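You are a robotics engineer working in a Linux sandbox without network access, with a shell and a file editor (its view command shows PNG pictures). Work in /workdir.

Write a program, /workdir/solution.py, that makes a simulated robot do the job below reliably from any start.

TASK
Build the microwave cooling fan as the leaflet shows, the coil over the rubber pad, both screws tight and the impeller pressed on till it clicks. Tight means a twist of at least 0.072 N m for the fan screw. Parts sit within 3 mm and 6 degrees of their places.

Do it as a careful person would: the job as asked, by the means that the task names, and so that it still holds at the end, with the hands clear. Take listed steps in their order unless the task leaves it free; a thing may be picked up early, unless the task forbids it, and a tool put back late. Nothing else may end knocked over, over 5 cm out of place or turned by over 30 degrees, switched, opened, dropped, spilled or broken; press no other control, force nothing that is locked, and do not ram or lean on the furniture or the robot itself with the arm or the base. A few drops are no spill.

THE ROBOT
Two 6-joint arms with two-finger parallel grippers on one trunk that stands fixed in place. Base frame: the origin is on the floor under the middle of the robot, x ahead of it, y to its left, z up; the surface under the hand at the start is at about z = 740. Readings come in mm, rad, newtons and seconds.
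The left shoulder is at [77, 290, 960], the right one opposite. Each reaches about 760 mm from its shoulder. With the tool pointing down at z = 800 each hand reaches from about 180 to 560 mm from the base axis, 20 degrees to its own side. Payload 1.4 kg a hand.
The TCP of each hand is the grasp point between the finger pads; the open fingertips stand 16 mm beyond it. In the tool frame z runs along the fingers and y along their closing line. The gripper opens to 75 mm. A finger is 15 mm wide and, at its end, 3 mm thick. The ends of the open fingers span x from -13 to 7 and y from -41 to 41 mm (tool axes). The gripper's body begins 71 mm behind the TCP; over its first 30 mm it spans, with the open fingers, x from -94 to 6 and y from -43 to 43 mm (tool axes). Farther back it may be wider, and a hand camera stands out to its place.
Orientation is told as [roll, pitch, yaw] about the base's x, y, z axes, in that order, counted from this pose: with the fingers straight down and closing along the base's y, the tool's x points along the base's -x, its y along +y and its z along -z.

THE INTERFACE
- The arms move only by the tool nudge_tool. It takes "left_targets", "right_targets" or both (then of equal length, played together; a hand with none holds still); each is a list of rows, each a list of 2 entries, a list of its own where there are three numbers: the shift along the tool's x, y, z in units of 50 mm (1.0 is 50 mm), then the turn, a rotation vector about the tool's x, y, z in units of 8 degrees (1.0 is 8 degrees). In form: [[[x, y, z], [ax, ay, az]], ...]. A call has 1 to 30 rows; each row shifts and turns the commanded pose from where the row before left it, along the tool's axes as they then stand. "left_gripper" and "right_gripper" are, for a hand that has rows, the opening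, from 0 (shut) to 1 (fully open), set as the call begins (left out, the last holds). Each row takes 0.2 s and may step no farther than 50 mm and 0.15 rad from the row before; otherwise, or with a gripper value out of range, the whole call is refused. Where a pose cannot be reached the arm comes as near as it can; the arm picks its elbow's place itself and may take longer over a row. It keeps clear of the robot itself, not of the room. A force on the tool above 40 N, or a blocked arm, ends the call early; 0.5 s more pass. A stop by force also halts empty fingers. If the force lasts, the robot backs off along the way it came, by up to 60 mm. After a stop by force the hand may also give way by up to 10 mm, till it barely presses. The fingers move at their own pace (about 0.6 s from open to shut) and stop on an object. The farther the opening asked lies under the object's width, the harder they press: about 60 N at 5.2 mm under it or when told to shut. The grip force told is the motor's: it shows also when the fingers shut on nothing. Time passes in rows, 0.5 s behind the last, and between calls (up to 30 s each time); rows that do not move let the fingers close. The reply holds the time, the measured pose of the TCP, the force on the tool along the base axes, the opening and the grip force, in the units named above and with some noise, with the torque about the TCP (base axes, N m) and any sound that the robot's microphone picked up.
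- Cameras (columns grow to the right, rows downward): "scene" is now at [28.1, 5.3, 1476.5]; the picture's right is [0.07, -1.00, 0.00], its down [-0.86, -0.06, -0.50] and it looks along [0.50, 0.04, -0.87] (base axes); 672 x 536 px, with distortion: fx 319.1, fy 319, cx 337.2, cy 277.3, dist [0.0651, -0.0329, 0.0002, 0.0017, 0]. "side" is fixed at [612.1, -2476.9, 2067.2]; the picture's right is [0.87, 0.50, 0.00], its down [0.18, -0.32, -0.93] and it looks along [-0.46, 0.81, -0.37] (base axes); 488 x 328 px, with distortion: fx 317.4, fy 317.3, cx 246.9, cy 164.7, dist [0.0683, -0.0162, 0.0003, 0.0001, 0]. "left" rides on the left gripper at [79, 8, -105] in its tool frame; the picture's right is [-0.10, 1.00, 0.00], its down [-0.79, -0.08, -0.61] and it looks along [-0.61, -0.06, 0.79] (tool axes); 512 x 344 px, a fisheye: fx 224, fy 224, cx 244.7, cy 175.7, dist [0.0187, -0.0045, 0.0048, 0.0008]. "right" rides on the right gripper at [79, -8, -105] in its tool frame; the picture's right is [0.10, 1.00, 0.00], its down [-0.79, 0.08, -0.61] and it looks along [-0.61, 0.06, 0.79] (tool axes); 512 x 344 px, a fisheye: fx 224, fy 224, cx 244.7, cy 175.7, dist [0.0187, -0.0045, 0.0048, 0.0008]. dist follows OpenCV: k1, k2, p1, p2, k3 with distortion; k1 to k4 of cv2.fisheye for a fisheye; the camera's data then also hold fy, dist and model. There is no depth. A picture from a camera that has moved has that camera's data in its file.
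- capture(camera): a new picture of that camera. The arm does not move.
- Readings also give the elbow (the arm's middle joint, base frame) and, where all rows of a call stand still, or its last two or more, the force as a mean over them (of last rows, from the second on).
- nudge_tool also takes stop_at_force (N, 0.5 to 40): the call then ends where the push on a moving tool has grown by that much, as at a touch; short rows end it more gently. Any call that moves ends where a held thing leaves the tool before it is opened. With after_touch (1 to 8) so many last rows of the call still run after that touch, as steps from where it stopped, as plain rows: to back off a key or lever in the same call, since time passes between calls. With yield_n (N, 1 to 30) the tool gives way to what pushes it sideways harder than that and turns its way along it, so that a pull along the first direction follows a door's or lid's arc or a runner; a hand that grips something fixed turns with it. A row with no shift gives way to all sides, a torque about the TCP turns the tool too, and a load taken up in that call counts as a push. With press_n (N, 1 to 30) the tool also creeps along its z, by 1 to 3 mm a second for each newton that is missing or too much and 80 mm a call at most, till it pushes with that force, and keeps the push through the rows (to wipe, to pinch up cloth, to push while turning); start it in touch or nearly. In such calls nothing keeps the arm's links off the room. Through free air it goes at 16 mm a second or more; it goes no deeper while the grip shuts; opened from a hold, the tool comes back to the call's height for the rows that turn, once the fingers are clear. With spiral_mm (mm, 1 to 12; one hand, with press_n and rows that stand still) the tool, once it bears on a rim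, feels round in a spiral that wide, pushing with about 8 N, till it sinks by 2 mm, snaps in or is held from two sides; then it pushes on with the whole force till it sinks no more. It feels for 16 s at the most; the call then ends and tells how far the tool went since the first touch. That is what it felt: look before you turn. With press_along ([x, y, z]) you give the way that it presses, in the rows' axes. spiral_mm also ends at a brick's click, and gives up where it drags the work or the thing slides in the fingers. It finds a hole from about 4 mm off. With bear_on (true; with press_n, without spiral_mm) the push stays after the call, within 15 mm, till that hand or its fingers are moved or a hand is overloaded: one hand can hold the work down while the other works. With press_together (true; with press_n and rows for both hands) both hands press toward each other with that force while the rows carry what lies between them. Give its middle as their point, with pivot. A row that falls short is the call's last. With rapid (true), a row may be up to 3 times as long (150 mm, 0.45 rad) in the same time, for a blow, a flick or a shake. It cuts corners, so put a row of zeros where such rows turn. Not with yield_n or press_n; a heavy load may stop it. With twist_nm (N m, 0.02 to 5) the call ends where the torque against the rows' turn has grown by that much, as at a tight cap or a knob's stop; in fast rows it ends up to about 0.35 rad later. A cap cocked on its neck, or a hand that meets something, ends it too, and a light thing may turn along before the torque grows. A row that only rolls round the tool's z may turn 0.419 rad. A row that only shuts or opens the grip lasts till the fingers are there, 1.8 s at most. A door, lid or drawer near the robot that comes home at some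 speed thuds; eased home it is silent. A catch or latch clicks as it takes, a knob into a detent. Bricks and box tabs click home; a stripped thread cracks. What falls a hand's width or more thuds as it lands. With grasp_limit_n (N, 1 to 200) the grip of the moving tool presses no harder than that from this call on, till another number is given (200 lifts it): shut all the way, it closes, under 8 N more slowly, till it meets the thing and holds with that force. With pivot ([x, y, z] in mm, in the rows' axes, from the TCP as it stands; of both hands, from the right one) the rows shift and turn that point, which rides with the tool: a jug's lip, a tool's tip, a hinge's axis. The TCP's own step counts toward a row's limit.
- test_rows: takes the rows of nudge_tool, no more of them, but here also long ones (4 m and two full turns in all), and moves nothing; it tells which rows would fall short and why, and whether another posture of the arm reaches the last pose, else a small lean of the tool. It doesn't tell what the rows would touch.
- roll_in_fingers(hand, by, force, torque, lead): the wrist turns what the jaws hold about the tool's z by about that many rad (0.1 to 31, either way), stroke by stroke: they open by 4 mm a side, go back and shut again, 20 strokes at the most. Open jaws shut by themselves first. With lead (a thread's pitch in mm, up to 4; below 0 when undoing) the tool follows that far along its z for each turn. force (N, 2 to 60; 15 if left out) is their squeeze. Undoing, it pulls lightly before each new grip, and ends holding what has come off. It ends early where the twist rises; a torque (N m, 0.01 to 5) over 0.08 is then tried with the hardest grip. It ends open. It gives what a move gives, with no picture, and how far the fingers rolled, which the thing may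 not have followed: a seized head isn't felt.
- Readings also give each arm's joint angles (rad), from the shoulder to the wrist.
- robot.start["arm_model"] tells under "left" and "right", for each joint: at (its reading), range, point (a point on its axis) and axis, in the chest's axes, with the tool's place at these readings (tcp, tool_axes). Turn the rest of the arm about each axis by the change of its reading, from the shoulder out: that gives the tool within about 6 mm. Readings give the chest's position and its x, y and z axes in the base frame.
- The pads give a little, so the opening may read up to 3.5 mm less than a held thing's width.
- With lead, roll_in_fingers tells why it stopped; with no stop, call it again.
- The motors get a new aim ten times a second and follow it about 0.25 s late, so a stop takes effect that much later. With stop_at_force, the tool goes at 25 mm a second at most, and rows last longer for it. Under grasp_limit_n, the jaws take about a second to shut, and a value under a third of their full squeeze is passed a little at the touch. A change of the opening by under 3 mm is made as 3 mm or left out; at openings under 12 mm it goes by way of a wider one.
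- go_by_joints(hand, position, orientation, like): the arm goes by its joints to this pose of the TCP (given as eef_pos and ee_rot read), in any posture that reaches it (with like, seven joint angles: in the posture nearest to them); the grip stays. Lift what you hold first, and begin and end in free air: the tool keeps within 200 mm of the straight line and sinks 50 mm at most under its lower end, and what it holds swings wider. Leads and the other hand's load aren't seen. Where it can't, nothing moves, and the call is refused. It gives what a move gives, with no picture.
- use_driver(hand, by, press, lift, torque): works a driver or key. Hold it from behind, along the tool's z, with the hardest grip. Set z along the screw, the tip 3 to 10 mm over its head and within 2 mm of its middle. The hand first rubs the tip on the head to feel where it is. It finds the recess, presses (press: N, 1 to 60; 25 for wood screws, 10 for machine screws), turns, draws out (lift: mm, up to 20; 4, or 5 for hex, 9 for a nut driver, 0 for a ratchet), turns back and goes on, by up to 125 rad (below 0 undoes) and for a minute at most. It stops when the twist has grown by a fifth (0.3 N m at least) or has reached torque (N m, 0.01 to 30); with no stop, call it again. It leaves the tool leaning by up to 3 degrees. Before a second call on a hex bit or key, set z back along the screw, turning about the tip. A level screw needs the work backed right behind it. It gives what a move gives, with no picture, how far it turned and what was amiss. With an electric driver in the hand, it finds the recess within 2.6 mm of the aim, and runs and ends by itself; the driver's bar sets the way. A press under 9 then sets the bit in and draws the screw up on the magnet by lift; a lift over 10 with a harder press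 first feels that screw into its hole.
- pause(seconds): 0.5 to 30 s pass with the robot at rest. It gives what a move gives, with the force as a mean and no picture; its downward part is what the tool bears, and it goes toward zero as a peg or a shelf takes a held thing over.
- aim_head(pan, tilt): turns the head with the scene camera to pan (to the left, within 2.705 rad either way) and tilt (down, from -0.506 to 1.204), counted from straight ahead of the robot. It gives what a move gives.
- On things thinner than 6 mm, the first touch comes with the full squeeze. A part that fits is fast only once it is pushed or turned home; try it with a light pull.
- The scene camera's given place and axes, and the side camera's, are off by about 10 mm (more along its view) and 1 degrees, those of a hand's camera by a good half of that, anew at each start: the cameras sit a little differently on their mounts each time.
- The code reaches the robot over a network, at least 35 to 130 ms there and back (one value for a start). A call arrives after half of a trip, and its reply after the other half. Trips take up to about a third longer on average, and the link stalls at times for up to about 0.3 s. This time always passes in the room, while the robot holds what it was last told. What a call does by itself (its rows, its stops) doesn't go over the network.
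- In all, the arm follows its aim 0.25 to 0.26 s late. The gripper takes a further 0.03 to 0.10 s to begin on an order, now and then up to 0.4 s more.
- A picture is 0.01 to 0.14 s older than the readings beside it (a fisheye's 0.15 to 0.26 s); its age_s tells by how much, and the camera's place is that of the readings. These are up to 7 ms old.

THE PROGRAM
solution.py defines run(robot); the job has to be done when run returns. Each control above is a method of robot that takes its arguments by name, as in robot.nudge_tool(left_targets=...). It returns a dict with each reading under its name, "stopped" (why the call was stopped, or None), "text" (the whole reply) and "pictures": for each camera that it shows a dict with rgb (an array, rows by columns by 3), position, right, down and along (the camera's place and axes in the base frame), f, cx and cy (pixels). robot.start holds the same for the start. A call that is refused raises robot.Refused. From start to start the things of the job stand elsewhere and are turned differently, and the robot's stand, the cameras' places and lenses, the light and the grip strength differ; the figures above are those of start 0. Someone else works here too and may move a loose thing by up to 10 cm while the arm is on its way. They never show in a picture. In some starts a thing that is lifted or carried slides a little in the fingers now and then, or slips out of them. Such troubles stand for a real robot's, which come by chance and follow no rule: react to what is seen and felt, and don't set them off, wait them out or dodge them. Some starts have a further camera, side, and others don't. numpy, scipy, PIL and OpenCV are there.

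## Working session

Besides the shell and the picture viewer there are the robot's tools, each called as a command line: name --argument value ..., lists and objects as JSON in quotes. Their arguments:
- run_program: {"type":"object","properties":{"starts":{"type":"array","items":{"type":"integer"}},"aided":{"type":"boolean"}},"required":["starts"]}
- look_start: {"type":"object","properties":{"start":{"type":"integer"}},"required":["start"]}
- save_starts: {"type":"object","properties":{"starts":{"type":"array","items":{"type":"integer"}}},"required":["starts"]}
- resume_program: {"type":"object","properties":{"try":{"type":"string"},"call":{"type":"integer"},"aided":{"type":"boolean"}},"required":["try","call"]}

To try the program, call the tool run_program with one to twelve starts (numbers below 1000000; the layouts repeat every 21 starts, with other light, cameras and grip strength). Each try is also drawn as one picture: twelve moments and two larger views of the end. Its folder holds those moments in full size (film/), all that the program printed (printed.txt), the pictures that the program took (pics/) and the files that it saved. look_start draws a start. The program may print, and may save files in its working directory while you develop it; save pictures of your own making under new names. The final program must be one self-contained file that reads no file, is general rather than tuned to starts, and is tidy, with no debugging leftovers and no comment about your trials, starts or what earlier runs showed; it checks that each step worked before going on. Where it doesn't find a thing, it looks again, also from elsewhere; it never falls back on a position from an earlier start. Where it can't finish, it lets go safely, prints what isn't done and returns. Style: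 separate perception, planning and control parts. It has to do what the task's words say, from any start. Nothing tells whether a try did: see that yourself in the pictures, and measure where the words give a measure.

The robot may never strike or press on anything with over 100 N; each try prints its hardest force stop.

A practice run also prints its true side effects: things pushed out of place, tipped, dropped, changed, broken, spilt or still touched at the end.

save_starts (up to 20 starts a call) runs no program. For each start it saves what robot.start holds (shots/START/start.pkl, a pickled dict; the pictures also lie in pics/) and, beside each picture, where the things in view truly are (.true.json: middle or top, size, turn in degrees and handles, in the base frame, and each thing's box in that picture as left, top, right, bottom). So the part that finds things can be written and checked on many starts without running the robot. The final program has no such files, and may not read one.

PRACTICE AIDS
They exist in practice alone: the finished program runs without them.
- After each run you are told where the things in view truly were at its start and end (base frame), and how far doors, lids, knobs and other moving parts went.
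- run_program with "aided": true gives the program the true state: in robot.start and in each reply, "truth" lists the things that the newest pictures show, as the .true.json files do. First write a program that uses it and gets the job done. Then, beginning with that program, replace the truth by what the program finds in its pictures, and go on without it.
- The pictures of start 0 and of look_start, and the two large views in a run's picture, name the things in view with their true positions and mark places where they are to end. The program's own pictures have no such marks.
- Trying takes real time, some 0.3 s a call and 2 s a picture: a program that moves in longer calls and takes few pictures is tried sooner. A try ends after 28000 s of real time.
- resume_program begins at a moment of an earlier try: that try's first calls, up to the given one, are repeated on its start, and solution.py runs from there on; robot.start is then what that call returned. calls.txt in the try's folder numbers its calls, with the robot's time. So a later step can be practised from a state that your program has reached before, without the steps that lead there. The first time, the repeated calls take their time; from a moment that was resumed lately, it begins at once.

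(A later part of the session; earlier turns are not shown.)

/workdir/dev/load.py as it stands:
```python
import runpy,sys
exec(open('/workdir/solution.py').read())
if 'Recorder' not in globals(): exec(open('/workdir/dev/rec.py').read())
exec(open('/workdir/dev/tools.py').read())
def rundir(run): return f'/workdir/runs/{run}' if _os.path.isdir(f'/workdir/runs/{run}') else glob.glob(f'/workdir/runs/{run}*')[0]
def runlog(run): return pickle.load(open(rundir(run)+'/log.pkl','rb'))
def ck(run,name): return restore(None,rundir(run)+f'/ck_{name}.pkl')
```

```bash
cd /workdir; cat src/60_arm.py src/70_scout.py
```

```text
# ======================================================================
# Control: the arm
# ======================================================================

class Slack:
    """Learns how far each joint's command has to lead the joint: friction, sag and the load's weight."""

    STIFFNESS = np.array([80.0, 80.0, 80.0, 10.0, 10.0, 10.0])
    NOISE = np.array([2.5, 4.0, 5.0, 4.0, 2.0, 2.0]) * 1e-3

    def __init__(self, kinematics):
        self.kinematics = kinematics
        self.state = np.r_[0, -4, -2, 0, 0, 0, 10, 27, 18, 22, 20, 19, 0] * 1e-3
        self.covariance = np.diag(np.r_[1.5, 4, 4, 3, 2, 2, 1.5, 3, 3, 3, 2, 2, 0] ** 2 * 1e-6)

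    def _terms(self, q, sense):
        weight = 9.81e-3 * self.kinematics.jacobian(q)[2] / self.STIFFNESS
        friction = np.ones(6)
        friction[1] += 0.06 * (self.kinematics.gravity_torques(q)[1] - 8)
        return np.c_[np.eye(6), np.diag(sense * friction), weight]

    def lead(self, q, sense=0.0):
        return self._terms(q, sense) @ self.state

    def friction(self, q):
        return self.lead(q, np.ones(6)) - self.lead(q)

    def learn(self, q, sense, lead):
        terms = self._terms(q, sense)[sense != 0]
        if len(terms):
            self.covariance[:6, :6] += np.diag((0.15 * self.NOISE) ** 2)
            spread = terms @ self.covariance @ terms.T + np.diag(self.NOISE[sense != 0] ** 2)
            bound = 2.5 * np.sqrt(np.diag(spread))
            gain = self.covariance @ terms.T @ np.linalg.inv(spread)
            self.state = self.state + gain @ np.clip(lead[sense != 0] - terms @ self.state, -bound, bound)
            self.covariance = self.covariance - gain @ terms @ self.covariance

    def carry(self, mass):
        self.state[12] = mass
        self.covariance[12] = self.covariance[:, 12] = 0
        self.covariance[12, 12] = (0.3 * mass) ** 2


class Arm:
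    """Moves one hand along paths of true poses."""

    ROW_MM, ROW_RAD, MOST_ROWS = 50.0, np.radians(8), 30
    LONGEST_MM, LONGEST_RAD = 48.0, 0.145
    SMALLEST_MOVE = 0.002
    TRIM_NOISE = np.array([0, 0, 0, 3.5, 2.0, 2.0]) * 1e-3
    LASH = np.array([1.5, 0.01, 0.01, 0.5, 0.8, 0.7]) * 1e-3
    WIND_UP = np.array([0.15, 0.05, 0.06, 0.06, 0.08, 0.07])

    def __init__(self, robot, side):
        self.robot, self.side = robot, side
        self.kinematics = Kinematics(side, robot.start)
        self.slack = Slack(self.kinematics)
        self.trim_lead = np.array([0, 0, 0, 11.0, 6.0, 7.5]) * 1e-3
        self.in_step = False
        self.heard = ""
        self.load = None
        self.aim = self._pose_in(robot.start)
        self.motors, self.sense = self.kinematics.solve(self.aim)[0], np.zeros(6)
        self._read(robot.start)
        view = robot.start["pictures"][side]
        axes = Rotation.from_matrix(np.array([view["right"], view["down"], view["along"]]).T).as_matrix()
        self.calibration = Calibration(self.kinematics, inverse(self.aim) @ pose(axes, view["position"]))

    @property
    def tool(self):
        return self.calibration.tool(self.joints)

    def _pose_in(self, reply):
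        axes = Rotation.from_euler("xyz", reply[self.side + "_ee_rot"]).as_matrix()
        return pose(axes, reply[self.side + "_eef_pos"]) @ TOOL_DOWN

    def _read(self, reply):
        self.reply = reply
        self.opening = reply[self.side + "_gripper_width"]
        self.squeeze = reply[self.side + "_gripper_force"]
        angles = self.kinematics.own_angles(np.array(reply[self.side + "_joint angles"])[Kinematics.REAL_JOINTS])
        motors = self.kinematics.refine(angles, self._pose_in(reply))
        self.sense = np.clip(self.sense + (motors - self.motors) / self.LASH, -1, 1)
        self.motors = motors
        strain = np.clip(self.kinematics.solve(self.aim)[0] - motors, -0.08, 0.08)
        self.joints = motors - self.LASH * self.sense - self.WIND_UP * strain

    def photograph(self):
        return Picture(self.robot.capture(camera=self.side)["pictures"][self.side], self)

    def rows(self, aims):
        rows = []
        for aim in aims:
            twist = to_twist(inverse(self.aim) @ aim)
            count = int(max(norm(twist[:3]) / self.LONGEST_MM, norm(twist[3:]) / self.LONGEST_RAD)) + 1
            for stop in [blend(self.aim, aim, (i + 1) / count) for i in range(count)]:
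                twist = to_twist(inverse(self.aim) @ stop)
                rows.append([(twist[:3] / self.ROW_MM).tolist(), (twist[3:] / self.ROW_RAD).tolist()])
                self.aim = stop
        return rows

    def command(self, joint_rows, opening=None, **options):
        """Sends joint commands, one for each row."""
        rows = self.rows(self.kinematics.forward(np.array(joint_rows)))
        if opening is not None:
            options[self.side + "_gripper"] = float(np.clip(opening / Hand.FULL_OPENING, 0, 1))
        for first in range(0, len(rows), self.MOST_ROWS):
            reply = self.robot.nudge_tool(**{self.side + "_targets": rows[first:first + self.MOST_ROWS]}, **options)
            self.heard += reply["text"]
            if reply["stopped"] or "out of reach" in reply["text"]:
                self.aim, self.in_step = self._pose_in(reply), False
                self._read(reply)
                raise Failed(f"the {self.side} arm was stopped: {reply['stopped'] or 'out of reach'}")
            self._read(reply)
            if self.load and self.opening < self.load.least_opening:
                raise Failed(f"the {self.load.part.name} has slipped from the fingers")

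    def resynchronise(self):
        """Gives an absolute command, so that the commanded pose is known. The hand must be in free air."""
        if not self.in_step:
            aim = self.kinematics.forward(self.joints)
            angles = Rotation.from_matrix((aim @ TOOL_DOWN)[:3, :3]).as_euler("xyz")
            reply = self.robot.go_by_joints(hand=self.side, position=aim[:3, 3].tolist(), orientation=angles.tolist())
            self.aim, self.in_step = aim, True
            self._read(reply)

    def _timed(self, path, speed):
        """Joint positions along a path, one for each row, slower toward both its ends."""
        tools = self.kinematics.forward(path)
        turns = norm(rotation_vector(tools[:-1, :3, :3].swapaxes(1, 2) @ tools[1:, :3, :3]))
        along = np.r_[0, np.cumsum(np.maximum(norm(np.diff(tools[:, :3, 3], axis=0)), 330 * turns))]
        marks = np.linspace(0, along[-1], 200)
        speeds = np.minimum(speed, np.minimum(45 + 3.5 * marks, 18 + 4 * marks[::-1]))
        times = np.r_[0, np.cumsum(np.diff(marks) / speeds[1:])]
        stops = np.interp(np.linspace(0, times[-1], 2 + int(times[-1] / 0.2))[1:], times, marks)
        return np.stack([np.interp(stops, along, angles) for angles in path.T], -1)

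    def follow(self, path, speed=225.0, press=0.0, free=True, wait=0, **options):
        """Follows a path of joint angles, leading each joint by its friction.

        The hand first waits for some rows, and at the end the shoulder pushes on downward by press (mm).
        """
        reached, sense, travelled = self.joints, np.zeros(6), np.zeros(6)
        commands = []
        for q in self._timed(np.vstack([reached, path]), speed):
            way = np.where(np.abs(q - reached) > self.SMALLEST_MOVE, np.sign(q - reached), sense)
            step = np.where(way * (q - reached) > 0, q - reached, 0)
            reached, travelled, sense = reached + step, np.where(way == sense, travelled, 0) + step, way
            commands.append(reached + self.slack.lead(q, sense))
        first = np.sign(np.round((commands[0] - self.joints - self.slack.lead(self.joints)) / 0.01))
        start = [self.joints + self.slack.lead(self.joints, share * first) for share in [0.0] * wait + [0.7]]
        end = [commands[-1], reached + self.slack.lead(reached)]
        if press:
            end = [commands[-1] + self._lowering(press / 2)] + [self._pressing(reached, press)] * 2
        self.command(start + commands + end, **options)
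        if free and not press:
            self.slack.learn(reached, sense * (np.abs(travelled) > 0.012), commands[-1] - self.joints)

    def line_to(self, goal, start=None):
        path = straight(self.calibration, self.tool if start is None else start, goal)
        if path is None:
            raise Failed(f"the {self.side} arm cannot reach along that line")
        return path

    def glide(self, goal, speed=120.0, **options):
        self.follow(self.line_to(goal), speed, **options)

    def grip(self, opening, **options):
        """Shuts or opens the fingers, the arm's command staying as it is."""
        self.command([self.kinematics.solve(self.aim)[0]], opening, **options)

    def take(self, load):
        self.load = load
        self.slack.carry(load.part.mass)

    def release(self, opening):
        self.load = None
        self.slack.carry(0.0)
        self.grip(min(opening, Hand.FULL_OPENING), grasp_limit_n=200)

    def rise(self, height, speed=120.0):
        """Goes straight up, or by the shoulder where that is out of reach."""
        path = straight(self.calibration, self.tool, moved(self.tool, height * UP))
        self.follow(joint_line(self.joints, self.joints - self._lowering(height)) if path is None else path, speed, free=False)

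    def _lowering(self, depth):
        """The turn of the shoulder that lowers the hand by this much."""
        return SHOULDER * depth / -self.kinematics.jacobian(self.joints)[2, 1]

    def _yielding(self, q, force):
        """How far the joints give under a force that the fingertips exert."""
        return self.kinematics.jacobian(q, apply(self.kinematics.forward(q), Hand.PAD))[:3].T @ force * 1e-3 / Slack.STIFFNESS

    def _pressing(self, q, depth):
        """The command that presses down by the shoulder while friction keeps the other joints still."""
        lowering = self._lowering(depth)
        braced = self._yielding(q, -UP)
        bound = 0.6 * self.slack.friction(q)
        return q + self.slack.lead(q, SHOULDER) + lowering + np.clip(braced * lowering[1] / braced[1], -bound, bound) * (1 - SHOULDER)

    def _lowered_to(self, point, height):
        """The joint angles at which the shoulder alone has brought a point of the hand to this height."""
        q = self.joints
        for _ in range(3):
            place = apply(self.calibration.tool(q), point)
            q = q + SHOULDER * (height - place[2]) / self.kinematics.jacobian(q, place)[2, 1]
        return q

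    def hover_for(self, goal, gap):
        """The pose from which the shoulder alone lowers the hand to the goal."""
        q, _ = self.calibration.joints(goal)
        return self.calibration.tool(q + SHOULDER * gap / self.kinematics.jacobian(q)[2, 1])

    def trim(self, goal, point, tolerance, span=0.0, tries=3):
        """Corrects with the wrist where a point of the hand will come down. The span (mm) weighs the turn."""
        target = apply(goal, point)
        weights = np.array([1, 1, 0, 9, 9, span])
        for attempt in range(tries + 1):
            q = self._lowered_to(point, target[2])
            tool = self.calibration.tool(q)
            error = weights * np.r_[target - apply(tool, point), rotation_vector(goal[:3, :3] @ tool[:3, :3].T)]
            self.miss = norm(error[[0, 1, 5]])
            if self.miss < tolerance or attempt == tries:
                return self.miss
            effects = self.kinematics.jacobian(q, target)
            effects = weights[:, None] * (effects - np.outer(effects[:, 1], effects[2] / effects[2, 1]))
            steps = [np.linalg.solve(e.T @ e + np.diag([1, 1, 1, 1, 1, 60.0]), e.T @ error)
                     for e in (effects * np.r_[0, 0, 0, used] for used in itertools.product((0, 1), repeat=3))]
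            self._step_wrist(min(steps[1:], key=lambda step: norm(error - effects @ step) ** 2 + 60 * step[5] ** 2
                                 + (norm(effects.T) ** 2) @ (self.TRIM_NOISE * (step != 0)) ** 2))

    def _step_wrist(self, step):
        """Lands wrist joints finely: each backs off and then comes to its goal in one short stroke."""
        q, used = self.joints, 1.0 * (step != 0)
        back = q + step - 0.018 * used + self.slack.lead(q, -used)
        stroke = q + step + self.slack.lead(q, used) + self.trim_lead * used
        self.command([back] * (2 if np.abs(step).max() < 0.03 else 3) + [stroke, q + step + self.slack.lead(q)])
        self.trim_lead += 0.3 * used * np.clip(q + step - self.joints, -0.008, 0.008)

    def dip(self, point, height, press):
        """Lowers a point of the hand to this height by the shoulder alone, and presses on by some mm."""
        q, end = self.joints, self._pressing(self._lowered_to(point, height), press)
        start = q + self.slack.lead(q, SHOULDER)
        self.command([start + share * (end - start) for share in (0.15, 0.45, 0.75, 1, 1)])

    def rub(self, strength=3.0):
        """Keeps pressing while it pushes sideways all round, ever harder, till the part finds its guide."""
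        pressing = self.kinematics.solve(self.aim)[0]
        angles, forces = np.arange(14) * 1.87, np.linspace(1.2, strength, 14)
        self.command([pressing + self._yielding(self.joints, force * np.array([np.cos(a), np.sin(a), 0])) * (1, 0, 1, 1, 1, 6)
                      for a, force in zip(angles, forces)] + [pressing])

    def push(self, force, rows=5):
        """Presses straight down with this force (N)."""
        q, start = self.joints, self.kinematics.solve(self.aim)[0]
        yielding = self._yielding(q, -force * UP)
        end = q + self.slack.lead(q, np.clip(yielding / self.slack.friction(q), -1, 1) * (SHOULDER + 0.5 * (1 - SHOULDER))) + yielding
        self.command(np.linspace(start, end, rows + 1)[1:])

    def ease(self, rows=2):
        """Takes the strain off the arm where it is."""
        self.command(np.linspace(self.kinematics.solve(self.aim)[0], self.joints + self.slack.lead(self.joints), rows + 1)[1:])


# ======================================================================
# Control: moving about and looking round
# ======================================================================

class Crew:
    """The two arms at the bench. One works while the other waits at its side."""

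    # Poses of the left hand (x, y, yaw, pitch), high and near the robot; the right hand's are mirrored.
    WAITING = (255, 470, 0.5, 0.0)
    FIRST_VIEWS = ((300, 400, 0, -0.55), (320, 270, -0.5, -0.35), (290, 240, 0, 0.1), (330, 110, 0, -0.55),
                   (300, 40, -0.9, 0), (275, 300, 0, -0.1), WAITING)
    HEIGHT = 950.0

    def __init__(self, robot):
        self.arms = [Arm(robot, side) for side in SIDES]
        self.bench = Bench()
        self.pictures = []
        self.working = None

    def posture(self, arm, x, y, yaw, pitch):
        side = np.sign(arm.kinematics.root[1])
        return arm.calibration.joints(tool_pose((x, side * y, self.HEIGHT), side * yaw, pitch))[0]

    def travel(self, arm, joints, opening=None):
        """Brings an arm to a posture, over all that stands on the bench."""
        if self.working not in (None, arm):
            self.withdraw()
        self.working = arm
        arm.resynchronise()
        widest = max(opening or 0, arm.opening)
        arm.follow(plan_transit(arm.calibration, self.bench.relief(), arm.joints, joints, widest, arm.load), opening=opening)

    def approach(self, arm, tool, opening=None):
        joints, margin = arm.calibration.joints(tool)
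        if margin < 0.01:
            raise Failed(f"the {arm.side} arm does not reach there")
        self.travel(arm, joints, opening)

    def withdraw(self):
        if self.working:
            self.travel(self.working, self.posture(self.working, *self.WAITING))
            self.working = None

    def view(self, arm, target, distance, earlier=()):
        """A picture of a place, in a list; the list is empty if this arm cannot look there."""
        postures = np.array([picture.joints for picture in earlier if picture.arm is arm])
        joints = plan_view(arm, target, self.bench.relief(), distance, postures)
        if joints is None:
            return []
        self.travel(arm, joints, Hand.FULL_OPENING)
        return [arm.photograph()]

    def views(self, target, distances):
        """Pictures of a place from several sides, by the working arm or else by the other."""
        pictures = []
        for arm in sorted(self.arms, key=lambda arm: arm is not self.working):
            for distance in distances[len(pictures):]:
                pictures += self.view(arm, target, distance, pictures)
        return pictures

    def wake(self):
        """Brings both arms to their sides, and finds how their cameras sit."""
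        for arm in self.arms:
            arm.resynchronise()
            arm.follow(joint_line(arm.joints, self.posture(arm, *self.WAITING)), opening=Hand.FULL_OPENING)
            wide = arm.photograph()
            arm.grip(35)
            arm.calibration.find_mount([wide, arm.photograph()])

    def glance(self):
        """Finds the base and the leaflet from near the robot, before any hand goes out over the bench."""
        for arm in self.arms:
            pictures = []
            for view in self.FIRST_VIEWS:
                arm.follow(joint_line(arm.joints, self.posture(arm, *view)), opening=Hand.FULL_OPENING)
                pictures.append(arm.photograph())
            arm.calibration.find_tint(pictures)
            self.pictures += pictures
        self.bench.find_base(self.pictures)
        self.bench.refine(self.pictures, 16)
        self.bench.clutter, self.bench.bare = map_clutter(self.pictures, self.bench.things)
        self.bench.clutter[self.bench.clutter > TABLE_Z + 25] += 55

    def tour(self):
        """Looks at the base from many postures, which calibrates the arms, and over the whole bench."""
        for arm in self.arms:
            pictures = []
            for distance in (290, 330, 270, 310):
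                pictures += self.view(arm, self.bench.base.middle, distance, pictures)
            self.pictures += pictures
            for _ in range(3):
                self.pictures += self.view(arm, least_seen(arm, self.bench, self.pictures), 290)
        self.bench.refine(self.pictures, 8)
        self.bench.survey(self.pictures)
        self.bench.refine(self.pictures, 2)
        self.bench.clutter, self.bench.bare = map_clutter(self.pictures, self.bench.things)

    def seek(self, part, near=None):
        """Looks for a missing part: round a place, then in the first pictures, then afresh all over the bench."""
        bench, wanted = self.bench, self.bench.missing(part)
        if near is not None:
            bench.find(part, self.views(np.r_[near[:2], TABLE_Z], (280, 250)), Chart.around(near, 140))
        if bench.missing(part) == wanted:
            bench.find(part, self.pictures, ignored=bench.vacated)
        if bench.missing(part) == wanted:
            pictures = []
            for arm in sorted(self.arms, key=lambda arm: arm is not self.working):
                for _ in range(5):
                    pictures += self.view(arm, least_seen(arm, bench, pictures), 270)
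            bench.find(part, pictures)
```

```bash
cd /workdir; cat src/80_handle.py src/90_job.py; cat dev/rec.py dev/r1.py dev/fake.py
```

```text
# ======================================================================
# Control: handling the parts
# ======================================================================

class Gone(Failed):
    """A thing is not where it was last seen."""

    def __init__(self, thing):
        super().__init__(f"the {thing.part.name} is not where it was")
        self.thing = thing


def pick(crew, grasp):
    """Takes a loose thing up. Returns False, with empty fingers, if it lies otherwise than planned for."""
    arm, thing, bench = grasp.arm, grasp.thing, crew.bench
    crew.approach(arm, moved(grasp.tool, PICK_HOVER * UP), grasp.opening)
    planned, frame = thing.frame, bench.resight(thing, arm.photograph())
    if frame is None:
        raise Gone(thing)
    thing.frame = frame
    if norm(to_twist(inverse(planned) @ frame)[3:]) > 0.2:
        return False
    for attempt in range(3):
        arm.glide(moved(grasp.tool, 1.0 * grasp.on_table * UP), speed=80, press=9.0 * grasp.on_table)
        picture = arm.photograph()
        above = (Hand.lowest(arm.tool, arm.opening) - TABLE_Z) * grasp.on_table
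        thing.frame = moved(thing.frame, np.clip(above, -3, 3) * UP)
        frame = bench.resight(thing, picture, reach=4.0)
        in_hand = inverse(arm.tool) @ (thing.frame if frame is None else frame)
        thing.frame = moved(arm.tool @ in_hand, -np.clip(above, -3, 3) * UP)
        error = apply(in_hand, grasp.grip.point) - apply(grasp.in_hand, grasp.grip.point)
        say('   ', now(), 'contact above %.1f'%above, 'error', error) #DBG
        if norm(error * (1, 0.7, 0.7)) < 2.2 + 0.8 * attempt and above < 4:
            break
        arm.rise(16)
    else:
        raise Failed(f"the fingers do not come down round the {thing.part.name}")
    arm.grip(0, grasp_limit_n=SOFT_SQUEEZE[0] if thing.part.soft else 200)
    load = Load(thing.part, grasp.grip, in_hand)
    say('   ', now(), 'closed %.1f %.1f N'%(arm.opening, arm.squeeze), load.in_hand[:3,3]) #DBG
    if not load.least_opening < arm.opening < grasp.grip.width + 1.5 + 12 * bool(grasp.askew):
        raise Failed(f"the fingers did not get hold of the {thing.part.name}")
    bench.remove(thing)
    arm.take(load)
    arm.rise(PICK_HOVER - 6)
    if thing.part.soft:
        arm.grip(0, grasp_limit_n=SOFT_SQUEEZE[1])
    say('   ', now(), 'lifted %.1f %.1f N'%(arm.opening, arm.squeeze)) #DBG
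    return True


SOFT_SQUEEZE = [10.0, 4.0]


def set_down(crew, arm, frame):
    """Puts the load on the table in this pose."""
    load = arm.load
    crew.approach(arm, moved(frame @ inverse(load.in_hand), PLACE_HOVER * UP))
    load.resight(arm.photograph())
    arm.glide(moved(frame @ inverse(load.in_hand), 1.0 * UP), speed=60, press=6.0)
    thing = load.at(arm.tool)
    thing.frame = moved(frame, (thing.frame - frame)[:3, 3] * (1, 1, 0))
    arm.ease()
    arm.release(arm.opening + 18)
    crew.bench.loose.append(thing)
    arm.rise(PICK_HOVER)


class Fitting:
    """Brings the load of an arm onto its guide, and down to its seat."""

    GAP = 5.0
    SUNK = 3.5
    PRESS = 13.0

    def __init__(self, crew, arm, slot, goal):
        self.crew, self.bench, self.arm, self.slot, self.load = crew, crew.bench, arm, slot, arm.load
        self.base = self.bench.base.frame
        self.turned = (inverse(self.base) @ goal)[:3, :3]

    def tool_for(self, point):
        """The hand's pose that has the part's origin at this point of the base's frame."""
        return self.base @ pose(self.turned, point) @ inverse(self.load.in_hand)

    @property
    def place(self):
        """The part's pose in the base's frame."""
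        return inverse(self.base) @ self.arm.tool @ self.load.in_hand

    @property
    def depth(self):
        return self.slot.entry - self.place[2, 3]

    def look(self):
        picture = self.arm.photograph()
        self.load.resight(picture)
        held = self.load.at(picture.tool)
        self.base = self.bench.sight_base(picture, held)
        if self.base is None:
            raise Gone(self.bench.base)
        for thing in self.bench.built:
            if thing.part is self.slot.guide:
                self.bench.sight_built(picture, self.base, thing, held)
        say('   ', now(), 'look: off entry', self.place[:3,3]-self.bench.entry(self.slot), 'turn', (rotation_vector(self.place[:3,:3]@self.turned.T)*1e3).round(), 'open %.1f'%self.arm.opening) #DBG
        return picture

    def engage(self):
        """Lowers the part onto its guide and feels for it, again and again till it sinks."""
        arm, slot, load = self.arm, self.slot, self.load
        self.crew.approach(arm, self.tool_for(self.bench.entry(slot) + PLACE_HOVER * UP))
        self.look()
        for attempt in range(7):
            arm.glide(arm.hover_for(self.tool_for(self.bench.entry(slot)), self.GAP), speed=60)
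            self.look()
            goal, origin = self.tool_for(self.bench.entry(slot)), load.in_hand[:3, 3]
            miss = arm.trim(goal, origin, 0.35, span=POST_X * slot.part.keyed)
            arm.dip(origin, apply(goal, origin)[2], self.PRESS)
            say('   ', now(), 'trim miss %.2f dip depth %.1f'%(miss, self.depth), self.place[:3,3]-self.bench.entry(slot)) #DBG
            if self.depth < self.SUNK:
                arm.rub()
                say('   ', now(), 'rub depth %.1f'%self.depth, self.place[:3,3]-self.bench.entry(slot)) #DBG
            picture = self.look()
            if self.depth > self.SUNK and norm((self.place[:3, 3] - self.bench.entry(slot))[:2]) < 2.5:
                return
            if abs(self.depth) < self.SUNK:
                touching = along_ray(load.at(arm.tool).frame, picture.camera[:3, 3], 0.7 * self.depth)
                load.in_hand = inverse(arm.tool) @ touching
            arm.rise(13 + max(self.depth, 0))
        raise Failed(f"the {slot.part.name} does not go onto the {slot.guide.name}")

    def seat(self):
        """Slides the part down its guide, shaking it free where it sticks."""
        arm, slot = self.arm, self.slot
        arm.glide(self.tool_for(slot.frame[:3, 3] + UP), speed=50, press=7.0)
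        for attempt in range(3):
            say('   ', now(), 'seat', self.place[:3,3]-slot.frame[:3,3], arm.reply[arm.side+'_ft_force']) #DBG
            if self.place[2, 3] < slot.seat + 2.5:
                return
            arm.rub()
            arm.push(8.0 + 4 * attempt)
        say('    NOT SEATED') #DBG

    def let_go(self):
        arm = self.arm
        self.look() #DBG
        self.bench.built.append(Thing(self.slot.part, pose(self.turned, self.slot.frame[:3, 3])))
        arm.ease()
        arm.release(self.load.grip.width + RELEASE_ROOM)
        top = max(apply(thing.frame, thing.part.shape.points)[:, 2].max() for thing in self.bench.assembly)
        arm.rise(max(top + 12 - Hand.lowest(arm.tool, arm.opening), 25))
        picture = arm.photograph()
        base = self.bench.sight_base(picture)
        if base is not None:
            self.bench.sight_built(picture, base, self.bench.built[-1])


# ======================================================================
# The job
# ======================================================================

def fetch(crew, slot):
    """Gets a part for this slot into a hand. Returns the arm and the pose in which the part is to end."""
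    bench = crew.bench
    for _ in range(8):
        if not any(thing.part is slot.part for thing in bench.loose):
            crew.seek(slot.part)
        transfer = plan_fetch(crew.arms, bench, slot)
        if transfer is None:
            raise Failed(f"no {slot.part.name} lies within reach")
        grasp = transfer.grasp
        say(now(), 'PLAN', slot.part.name, grasp.arm.side, 'relay' if transfer.relay else '', 'cost %.1f'%transfer.cost, grasp.thing.middle, 'tilt %.2f %.2f'%(np.pi-lean(grasp.tool), np.pi-lean(transfer.goal@inverse(grasp.in_hand))), 'J6 %.1f'%grasp.arm.calibration.joints(transfer.goal@inverse(grasp.in_hand))[0][5], 'grip', grasp.grip.width) #DBG
        try:
            if not pick(crew, grasp):
                continue
        except Gone:
            say('  GONE') #DBG
            bench.remove(grasp.thing)
            crew.seek(slot.part, grasp.thing.middle)
            continue
        if not transfer.relay:
            return grasp.arm, transfer.goal
        set_down(crew, grasp.arm, transfer.goal)
    raise Failed(f"the {slot.part.name} could not be taken up")


def fill(crew, slot):
    arm, goal = fetch(crew, slot)
    fitting = Fitting(crew, arm, slot, goal)
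    fitting.engage()
    fitting.seat()
    fitting.let_go()

import pickle as _pickle, zlib as _zlib, os as _os, time as _time
np.set_printoptions(precision=2,suppress=True,linewidth=170)
class Recorder:
    def __init__(s,robot): s._r=robot; s.start=robot.start; s.Refused=robot.Refused; s.log=[]; s.first=0; s.truth=robot.start.get('truth'); s.all=[]; s.note()
    def note(s):
        for t in s.truth or []:
            s.all=[o for o in s.all if o['name']!=t['name'] or norm(np.array(o['centre'])-t['centre'])>6]+[t]
    def __getattr__(s,name):
        def call(**k):
            r=getattr(s._r,name)(**k); s.log.append((name,k,{a:b for a,b in r.items() if a not in('pictures',)}))
            extra=[l for l in r['text'].split('\n') if l and 'joints allow' not in l and not l.startswith(('left_','right_','chest','head','t:','truth','The truth'))]
            if extra and name!='capture': say('    >>',now(),name,' | '.join(extra)[:330])
            if r.get('truth'): s.truth=r['truth']; s.note()
            return r
        return call
    def save(s): _pickle.dump((s.start,s.log),open('log.pkl','wb'))
def true_things(truth,name):
    truth=truth['things'] if isinstance(truth,dict) else truth
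    return [planar(*t['centre'][:2],np.radians(t['yaw'])) for t in truth if t['name']==name]
_out=[]
def say(*a):
    if not _out: _out.append(open('say.txt','w'))
    print(*a,file=_out[0],flush=True)
PARTS={p.name:p for p in list(globals().values()) if isinstance(p,Part)}
class _P(_pickle.Pickler):
    def persistent_id(s,o):
        if isinstance(o,Recorder): return 'robot'
        if isinstance(o,type) and globals().get(o.__name__) is o and o.__module__==Recorder.__module__: return o.__name__
        if 'PARTS' in globals() and isinstance(o,Part): return 'part:'+o.name
        if isinstance(o,np.ndarray) and o.dtype==np.uint8 and o.ndim==3 and o.size>3e5:
            h='%08x%08x'%(_zlib.crc32(o.tobytes()),_zlib.adler32(o.tobytes())); p=f'/workdir/store/{h}.npy'
            if not _os.path.exists(p): np.save(p,o)
            return 'rgb:'+h
    def reducer_override(s,o):
        if type(o).__module__==Recorder.__module__ and not isinstance(o,type) and hasattr(o,'__dict__') and not callable(o):
            return _copyreg._reconstructor,(type(o),object,None),{k:v for k,v in vars(o).items() if k not in('tones','clear','skin','ball','reply','heard')}|({'heard':''} if hasattr(o,'heard') else {})
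        return NotImplemented
import copyreg as _copyreg
def checkpoint(robot,name,state):
    _P(open(f'ck_{name}.pkl','wb')).dump(state); say('CHECKPOINT',name,'call',robot.first+len(robot.log),'t',max([r.get('t',0) for _,_,r in robot.log[-9:]]+[0]),'cpu %.0f'%_time.process_time())
def restore(robot,path):
    class U(_pickle.Unpickler):
        def persistent_load(s,i): return robot if i=='robot' else np.load(f'/workdir/store/{i[4:]}.npy') if i.startswith('rgb:') else PARTS[i[5:]] if i.startswith('part:') else globals()[i]
    return U(open(path,'rb')).load()

import os as _os
def claim():
    for i in range(99):
        try: _os.mkdir(f'/workdir/claims/{i}'); return i
        except FileExistsError: pass

DBG=[]; SEEN=[]; ROBOT=[]
def now(): return '[%d]'%(ROBOT[0].first+len(ROBOT[0].log)) if ROBOT else ''
def seen(tag,sight,fit,before,*more):
    if not ROBOT: return
    d=fit.frame[:3,3]-before[:3,3]; r=rotation_vector(fit.frame[:3,:3]@before[:3,:3].T)
    say('  ~',now(),tag,'q%.2f n%d'%(fit.quality,fit.count),'d',d.round(1),(r*1e3).round().astype(int),*more)
    im=draw([(sight,fit.frame)],size=300,pad=14); cv2.putText(im,now()+tag,(2,12),0,.42,(0,0,255),1); _os.makedirs('seen',exist_ok=True); SEEN.append(tag); n='seen/%04d_%03d'%(ROBOT[0].first+len(ROBOT[0].log),len(SEEN)); cv2.imwrite(n+'.jpg',im); _P(open(n+'.pkl','wb')).dump((tag,sight,fit,before))
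def draw(items,scale=4,pad=12,size=None,gamma=.7,flip=True):
    """items: (sight, frame)"""
    pts=[s.edges(M)[1:] for s,M in items]; rgb=items[0][0].picture.rgb
    A=np.vstack([p for p,_ in pts]+[np.empty((0,2))])
    if not len(A): A=np.array([[0,0],[512,344]])
    lo=np.maximum(A.min(0)-pad,0).astype(int); hi=np.minimum(A.max(0)+pad,[512,344]).astype(int)
    if size: scale=size/(hi-lo).max()
    im=cv2.resize((255*(rgb[lo[1]:hi[1],lo[0]:hi[0],::-1]/255.)**gamma).astype(np.uint8),None,fx=scale,fy=scale,interpolation=cv2.INTER_CUBIC)
    for (px,n),col in zip(pts,[(0,255,0),(255,0,255),(255,255,0),(0,0,255)]*9):
        for p,m in zip((px-lo+.5)*scale-.5,n):
            t=np.array([m[1],-m[0]])*1.5; cv2.line(im,tuple(np.rint((p-t)*8).astype(int)),tuple(np.rint((p+t)*8).astype(int)),col,1,cv2.LINE_AA,3)
    return np.ascontiguousarray(im[::-1,::-1]) if flip else im

NAMES={'rubber grommet':GROMMET,'brass spacer':SPACER,'thrust collar':COLLAR,'flat bearing bridge':FLAT_BRIDGE,'blue bearing bridge':BLUE_BRIDGE,'fan rotor':ROTOR,'fan stator':STATOR,'fan impeller':IMPELLER,'fan screw':SCREW,'fan base':BASE}
def report(robot,reach=75):
    """true poses, in the base's frame, of what is near the base"""
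    B=[t for t in robot.truth or [] if t['name']=='fan base']
    if not B: return say('   truth: no base in view')
    F=inverse(planar(*B[0]['centre'][:2],np.radians(B[0]['yaw']))); out=[]
    for t in robot.truth:
        p=apply(F,t['centre'])
        if norm(p[:2])<reach and t is not B[0]: out.append('%s(%.0f %.0f %.0f y%d t%d)'%(t['name'].split()[-1],*p,(t['yaw']-B[0]['yaw']+180)%360-180,t['tilt']))
    say('   truth: base',B[0]['centre'],B[0]['yaw'],B[0]['tilt'],*out)
def run(robot):
    robot=Recorder(robot); ROBOT.append(robot); k=claim(); crew=Crew(robot)
    if k%2: SOFT_SQUEEZE[1]=10.
    say('claim',k,SOFT_SQUEEZE)
    try:
        crew.wake(); crew.glance(); checkpoint(robot,'glance',crew); crew.tour(); checkpoint(robot,'0',crew)
        say('missing',[p.name for p in Bench.SEARCH_ORDER if crew.bench.missing(p)])
        for i,slot in enumerate(LEAFLET[:10]):
            fill(crew,slot); report(robot); checkpoint(robot,str(i+1),crew)
    except Failed as e: say('FAILED',e); report(robot)
    finally: checkpoint(robot,'end',crew); robot.save()
"""smoke test: kinematic robot without physics; perception runs on stale pictures and its results are overridden"""
exec(open('/workdir/dev/load.py').read())
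import copy
START=pickle.load(open('/workdir/shots/1/start.pkl','rb'))
class Fake:
    class Refused(Exception): pass
    def __init__(s): s.start=START; s.state={k:v for k,v in START.items() if k!='pictures'}; s.aim={}; s.q={}; s.arms={}; s.t=0; s.width=0; s.n=0
    def put(s,h,aim):
        a=s.arms[h]; k=a.kinematics; c,m=k.solve(aim)
        if m<-.02: print('  fake: margin',m,c)
        q=s.q.get(h,a.motors); f=a.slack.friction(q); mid=c-a.slack.lead(q); q=np.clip(q,mid-f,mid+f); low=Hand.lowest(a.calibration.tool(q),20)-TABLE_Z; q=q-SHOULDER*min(low,0)/k.jacobian(q)[2,1]; s.q[h]=q; s.aim[h]=aim; T=k.forward(q)
        J=np.zeros(7); J[k.REAL_JOINTS]=k.sign*(q-k.mirror_at)
        s.state.update({h+'_eef_pos':T[:3,3].tolist(),h+'_ee_rot':Rotation.from_matrix((T@TOOL_DOWN)[:3,:3]).as_euler('xyz').tolist(),h+'_joint angles':J.tolist()})
    def reply(s): s.n+=1; return dict(s.state,t=s.t,stopped=None,text='')
    def nudge_tool(s,**k):
        for h in SIDES:
            rows=k.get(h+'_targets',[]); assert len(rows)<=30
            for d,r in rows:
                assert norm(np.array(d))<=1 and norm(np.array(r))*np.radians(8)<=.15
                s.put(h,s.aim.get(h,s.arms[h].aim)@from_twist(np.r_[np.array(d)*50,np.array(r)*np.radians(8)])); s.t+=.2
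            if h+'_gripper' in k: s.state[h+'_gripper_width']=max(75*k[h+'_gripper'],s.width)
        s.t+=.6; return s.reply()
    def go_by_joints(s,hand,position,orientation): s.put(hand,pose(Rotation.from_euler('xyz',orientation).as_matrix(),position)@TOOL_DOWN); return s.reply()
    def capture(s,camera): s.n+=1; s.t+=.2; return dict(pictures=START['pictures'],text='',stopped=None)
def stub(cls,name,result):
    real=getattr(cls,name)
    def f(self,*a,**k): r=result(self,*a,**k); real(self,*a,**k); return r() if callable(r) else r
    setattr(cls,name,f)
def keep(o,attr):
    v=getattr(o,attr).copy()
    def back(): setattr(o,attr,v); return v
    return back
def fake_crew(layout):
    Fitting.PRESS=5.5
    robot=Fake(); crew=Crew(robot); arms,b,T=ck(f'016_start{layout}','bench'); A,P,_=ck(f'016_start{layout}','survey')
    for a in crew.arms: robot.arms[a.side]=a; a.calibration.values=arms[a.side].calibration.values; a.calibration.table_tint=arms[a.side].calibration.table_tint; robot.aim[a.side]=a.aim
    for p in P: p.arm=robot.arms[p.arm.side]; p._values=None
    crew.bench=b; crew.pictures=P
    def rs(s,thing,p,reach=9): return thing.frame
    global pick; real=pick
    def pick(crew,g): robot.width=g.grip.width-1.5; return real(crew,g)
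    stub(Bench,'resight',rs); stub(Bench,'sight_base',lambda s,*a:keep(s.base,'frame')); stub(Load,'resight',lambda s,p:keep(s,'in_hand')); stub(Bench,'sight_built',lambda s,p,b,t,*a:(lambda k:lambda:(k(),(Fit(t.frame,0,1,99),1))[1])(keep(t,'frame')))
    for a in crew.arms: a.resynchronise(); a.follow(joint_line(a.joints,crew.posture(a,*crew.WAITING)))
    return robot,crew
if __name__=='__main__':
    _os.makedirs('/tmp/fake',exist_ok=True); _os.chdir('/tmp/fake'); say=print if len(sys.argv)>3 else lambda *a:None
    robot,crew=fake_crew(int(sys.argv[1]))
    for slot in LEAFLET[:int(sys.argv[2])]:
        try: fill(crew,slot)
        except Failed as e: print('FAILED',e); break
        print(slot.part.name,'t %.0f calls %d cpu %.0f'%(robot.t,robot.n,time.process_time()))
```

```bash
cd /workdir; cat dev/jl.py dev/load.py; python dev/jl.py 018_start5 160 235 | cut -c1-200
```

```text
exec(open('/workdir/dev/load.py').read())
def jlog(run):
    """per motion call: index, side, commanded joints per row, motors before, motors after, kwargs, reply"""
    start,log=runlog(run)[:2]; arms={h:Arm(NS(start=start),h) for h in SIDES}; out=[]
    for i,(name,k,r) in enumerate(log):
        if name=='go_by_joints':
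            a=arms[k['hand']]; a.aim=pose(Rotation.from_euler('xyz',k['orientation']).as_matrix(),k['position'])@TOOL_DOWN; a._read(r)
        elif name=='nudge_tool':
            h='left' if 'left_targets' in k else 'right'; a=arms[h]; C=[a.kinematics.solve(a.aim)[0]]; q0=a.motors; j0=a.joints
            for d,w in k[h+'_targets']: a.aim=a.aim@from_twist(np.r_[np.array(d)*50,np.array(w)*np.radians(8)]); C.append(a.kinematics.solve(a.aim)[0])
            if r['stopped']: a.aim=a._pose_in(r)
            a._read(r); out.append(NS(i=i+1,side=h,C=np.array(C),q0=q0,q1=a.motors,j0=j0,j1=a.joints,k=k,r=r,kin=a.kinematics))
    return out
def m(x): return ' '.join('%5.0f'%v for v in np.array(x)*1e3)
if __name__=='__main__':
    for c in jlog(sys.argv[1]):
        if int(sys.argv[2])<=c.i<=int(sys.argv[3]):
            print(c.i,c.side[0],'n%2d'%(len(c.C)-1),'moved',m(c.q1-c.q0),'| lead[-2]',m(c.C[-2]-c.q1),'| lead[-1]',m(c.C[-1]-c.q1), ('| back '+m((c.C[1]-c.q0)[3:])) if len(c.C) in(5,6) else '')
import runpy,sys
exec(open('/workdir/solution.py').read())
if 'Recorder' not in globals(): exec(open('/workdir/dev/rec.py').read())
exec(open('/workdir/dev/tools.py').read())
def rundir(run): return f'/workdir/runs/{run}' if _os.path.isdir(f'/workdir/runs/{run}') else glob.glob(f'/workdir/runs/{run}*')[0]
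def runlog(run): return pickle.load(open(rundir(run)+'/log.pkl','rb'))
def ck(run,name): return restore(None,rundir(run)+f'/ck_{name}.pkl')
161 l n17 moved   607   131   -65   -83  -109   -74 | lead[-2]    11    43   -23    -5   -16   -13 | lead[-1]    -1     7    -3    16     2     8 
163 l n 8 moved    -8    72    22   -59    -2     5 | lead[-2]     3    57    -8     7    -7    -0 | lead[-1]     3    57    -8     7    -7    -0 
165 l n 6 moved     0   -30    -6    40     1    -0 | lead[-2]     1   -38   -35    27    -1     1 | lead[-1]     1    -1   -16     6    -1     1 
166 l n 6 moved     4    35    -4   -31     2    -0 | lead[-2]     1    57    -7     2   -10     2 | lead[-1]     1    57    -7     2   -10     2 
168 l n 1 moved     1     1    -1    -2     2     0 | lead[-2]     0    56    -6     5   -12     1 | lead[-1]     0    56    -6     5   -12     1 
169 l n 6 moved    -1   -53    -7    62     1    -0 | lead[-2]    -1   -31   -45    32    -1     1 | lead[-1]    -1     5   -26    11    -1     1 
170 l n17 moved  -695  -142   -26   150     8   -34 | lead[-2]   -10    22   -18    28    -9   -12 | lead[-1]     3   -13     1     7    -9     9 
172 l n 6 moved     5     9    59   -68    -9     8 | lead[-2]    17    35     6   -17   -18    22 | lead[-1]     4    -0   -13     5    -1     1 
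174 l n 5 moved    -0    -0     0     1     6   -66 | lead[-2]    -2    -0    -8     4    38    49 | lead[-1]    -2    -0    -8     4     2     5 | back     5   -28  -100
175 l n 4 moved     1     1    -1    -0     4    28 | lead[-2]    -1    -1    -7     4    38    48 | lead[-1]    -1    -1    -7     4     1     4 | back     4   -31    -7
176 l n 4 moved    -1     0    -1     0    -1     5 | lead[-2]     1    -1    -7     4     0    46 | lead[-1]     1    -1    -7     4     0     1 | back     4    -1   -33
177 l n 5 moved    -0    37     2   -11    -1    -1 | lead[-2]     0    38     2    20    -9     3 | lead[-1]     0    38     2    20    -9     3 | back     5    -1     2
179 l n 8 moved    -6    39    42   -92   -23    24 | lead[-2]    -0    47     8    -1    -7     1 | lead[-1]    -0    47     8    -1    -7     1 
180 l n17 moved    -2    -0    -0    -0     1   -15 | lead[-2]     3    47    -5   -76    -8   -62 | lead[-1]     2    47     8    -1    -8    17 
181 l n 5 moved    -1     2    -0     2    -3     1 | lead[-2]     3    70    21    10   -36     5 | lead[-1]     3    76    25    13   -44     2 | back     2   -16    14
182 l n17 moved    -2    -0     1     2     0   -19 | lead[-2]     6    76    11   -64   -44   -58 | lead[-1]     4    76    24    12   -44    21 
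183 l n 5 moved     1     2    -1     2     0    -1 | lead[-2]     1    93    34    15   -59     6 | lead[-1]     0    97    36    16   -63     3 | back    13   -48    17
185 l n 2 moved     4    -5    -3    -0     6     1 | lead[-2]    -4    51    15    10   -35     2 | lead[-1]    -3     0    -8     4    -1     2 
186 l n 1 moved    -0    -0    -1     2     0     0 | lead[-2]    -3     0    -7     2    -1     2 | lead[-1]    -3     0    -7     2    -1     2 
187 l n 8 moved    -0   -68   -89   160     0     1 | lead[-2]    -0   -38   -29    28    -2     1 | lead[-1]    -0    -3   -10     7    -2     1 
189 l n21 moved  1493  -730   658    72   -23  1945 | lead[-2]     7   -20     8    24    -1    19 | lead[-1]    -5     6   -11     2    16    -2 
190 r n23 moved   918  1012 -1064    22    89  1971 | lead[-2]     4    42   -22     9    15    11 | lead[-1]    -7    11    -2   -12    -5    -8 
192 r n 8 moved    -6    57    53  -102    -3   -10 | lead[-2]    -2    44     4    -1     6     3 | lead[-1]    -2    44     4    -1     6     3 
194 r n 1 moved    -0     6   -10    17    -2    -3 | lead[-2]    -2    38    15   -18     8     5 | lead[-1]    -2    38    15   -18     8     5 
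195 r n 6 moved    -1   -29   -50    70    -1     0 | lead[-2]    -0   -42   -17    24     1    -2 | lead[-1]    -0   -10     2     2     1    -2 
196 r n30 moved   517  -511   663  -182  -194 -3199 | lead[-2]    -2   -31    12   -16   -12    35 | lead[-1]     9   -41    25   -20   -16   -30 
197 r n 5 moved     4    -7    11    -3    -0   -64 | lead[-2]    13   -42    25   -19   -19   -18 | lead[-1]     1   -14     5     3     1     2 | back   -21   -18   -60
199 r n 8 moved   -57     7    62   -86  -124   -54 | lead[-2]    -9    20    17   -15   -22   -13 | lead[-1]     3    -9    -3     6    -2     6 
201 r n 5 moved     2     0    -1    -0   -28    60 | lead[-2]    -2    -7    -3     0    35    38 | lead[-1]    -2    -7    -3     0     4     8 | back     0   -62    32
202 r n 4 moved     1    -1    -0    -0     7    -8 | lead[-2]    -2    -6    -4     1    36    31 | lead[-1]    -2    -6    -4     1     4    -1 | back     1   -27   -46
203 r n 4 moved    -1    -0     0     0     0     0 | lead[-2]    -1    -6    -4     0    37    34 | lead[-1]    -1    -6    -4     0     3     2 | back     0   -34   -34
204 r n 5 moved     0    40    -1   -11     5    -1 | lead[-2]    -1    30     9     4    -4    -2 | lead[-1]    -1    30     9     4    -4    -2 | back    -1    -1    -1
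206 r n 9 moved   -46     4    24   -21  -106   -88 | lead[-2]    -2    83    35   -73     1   -12 | lead[-1]    -2    83    35   -73     1   -12 
207 r n19 moved     0    14    -1   -10    -1    10 | lead[-2]   -17    69    34   -73    56   -26 | lead[-1]    -2    69    36   -63     2   -22 
208 r n 5 moved     0     3    -1     1     6    -1 | lead[-2]    -0    57    28   -23    17    -5 | lead[-1]     0    55    26   -13    22    -1 | back   -53     7   -18
209 r n18 moved     3     8     2   -10     3    14 | lead[-2]   -19    47    23   -12    73   -21 | lead[-1]    -3    47    24    -3    18   -16 
210 r n 5 moved     1    14     1   -10     3     1 | lead[-2]    -3    58    33   -10    28    -7 | lead[-1]    -3    65    35   -14    31    -5 | back    -7    21   -13
211 r n18 moved     1    11    10   -24     5    10 | lead[-2]   -19    53    24     0    80   -21 | lead[-1]    -4    53    26     9    26   -15 
212 r n 5 moved    -0     2     1    -2     2    -0 | lead[-2]    -3    87    41   -23    35    -8 | lead[-1]    -2    96    45   -32    37    -6 | back     1    28   -14
214 r n 2 moved     0    -3    -0    -2    -7     0 | lead[-2]    -2    45    19   -13    24    -4 | lead[-1]    -3    -8    -6     4     3    -2 
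215 r n 1 moved    -1    -3     1     0    -0     0 | lead[-2]    -1    -6    -7     4     3    -2 | lead[-1]    -1    -6    -7     4     3    -2 
216 r n 8 moved     1   -75   -89   163    -0    -1 | lead[-2]    -3   -41   -19    25     1    -0 | lead[-1]    -3   -12     0     3     1    -0 
218 r n27 moved -1342  -564   384   186   346  1353 | lead[-2]   -13   -18     7    24    19    20 | lead[-1]    -2     5   -13     2    -1     1 
219 l n16 moved  -868   692  -580  -126    33 -1935 | lead[-2]   -14    39   -36   -10    15   -23 | lead[-1]    -2     4   -18    11    -2    -2 
221 l n 7 moved     6    68    14   -69    -0    10 | lead[-2]    12    33     6   -17    -1    16 | lead[-1]    -1    -2   -13     4    -1    -5 
223 l n 6 moved    -1   -17   -21    44     1    -1 | lead[-2]    -1   -39   -34    32    -3     1 | lead[-1]    -1    -4   -15    10    -3     1 
224 l n 5 moved     0    18    25   -48    -0   -12 | lead[-2]    -2    33    -3    -7    -1   -16 | lead[-1]    -2    -3   -22    14    -1     5 | back   -11    -1   -14
226 l n 6 moved    -1   -21   -18    42    -1     1 | lead[-2]    -1   -35   -38    34    -1     1 | lead[-1]    -1     0   -19    13    -1     1 
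227 l n 5 moved     2    15    26   -49     1     7 | lead[-2]    -3    29     8   -18    -1    18 | lead[-1]    -3    -6   -11     3    -1    -3 | back    -9    -1     1
229 l n 1 moved    -1    -0     0    -2    -0    -2 | lead[-2]    -1    -6   -11     5    -1    -1 | lead[-1]    -1    -6   -11     5    -1    -1 
230 l n 6 moved     1   -33   -41    78    -1     1 | lead[-2]    -2   -39   -37    28     4     1 | lead[-1]    -2    -4   -18     7     4     1 
231 l n15 moved  -588   -49   -44    77     8    80 | lead[-2]     2    34   -34    24    -4    23 | lead[-1]    15    -0   -15     3    -4     2 
233 l n 6 moved    19     9    19   -27    40     0 | lead[-2]    17    52    20   -59   -12     0 | lead[-1]     5    17     2   -38   -29     0 
235 l n 5 moved    -3    -2    -0   -13   -10    -0 | lead[-2]     2     0   -12    21    13     1 | lead[-1]     2     0   -12   -11   -24     1 | back   -64   -70     1
```

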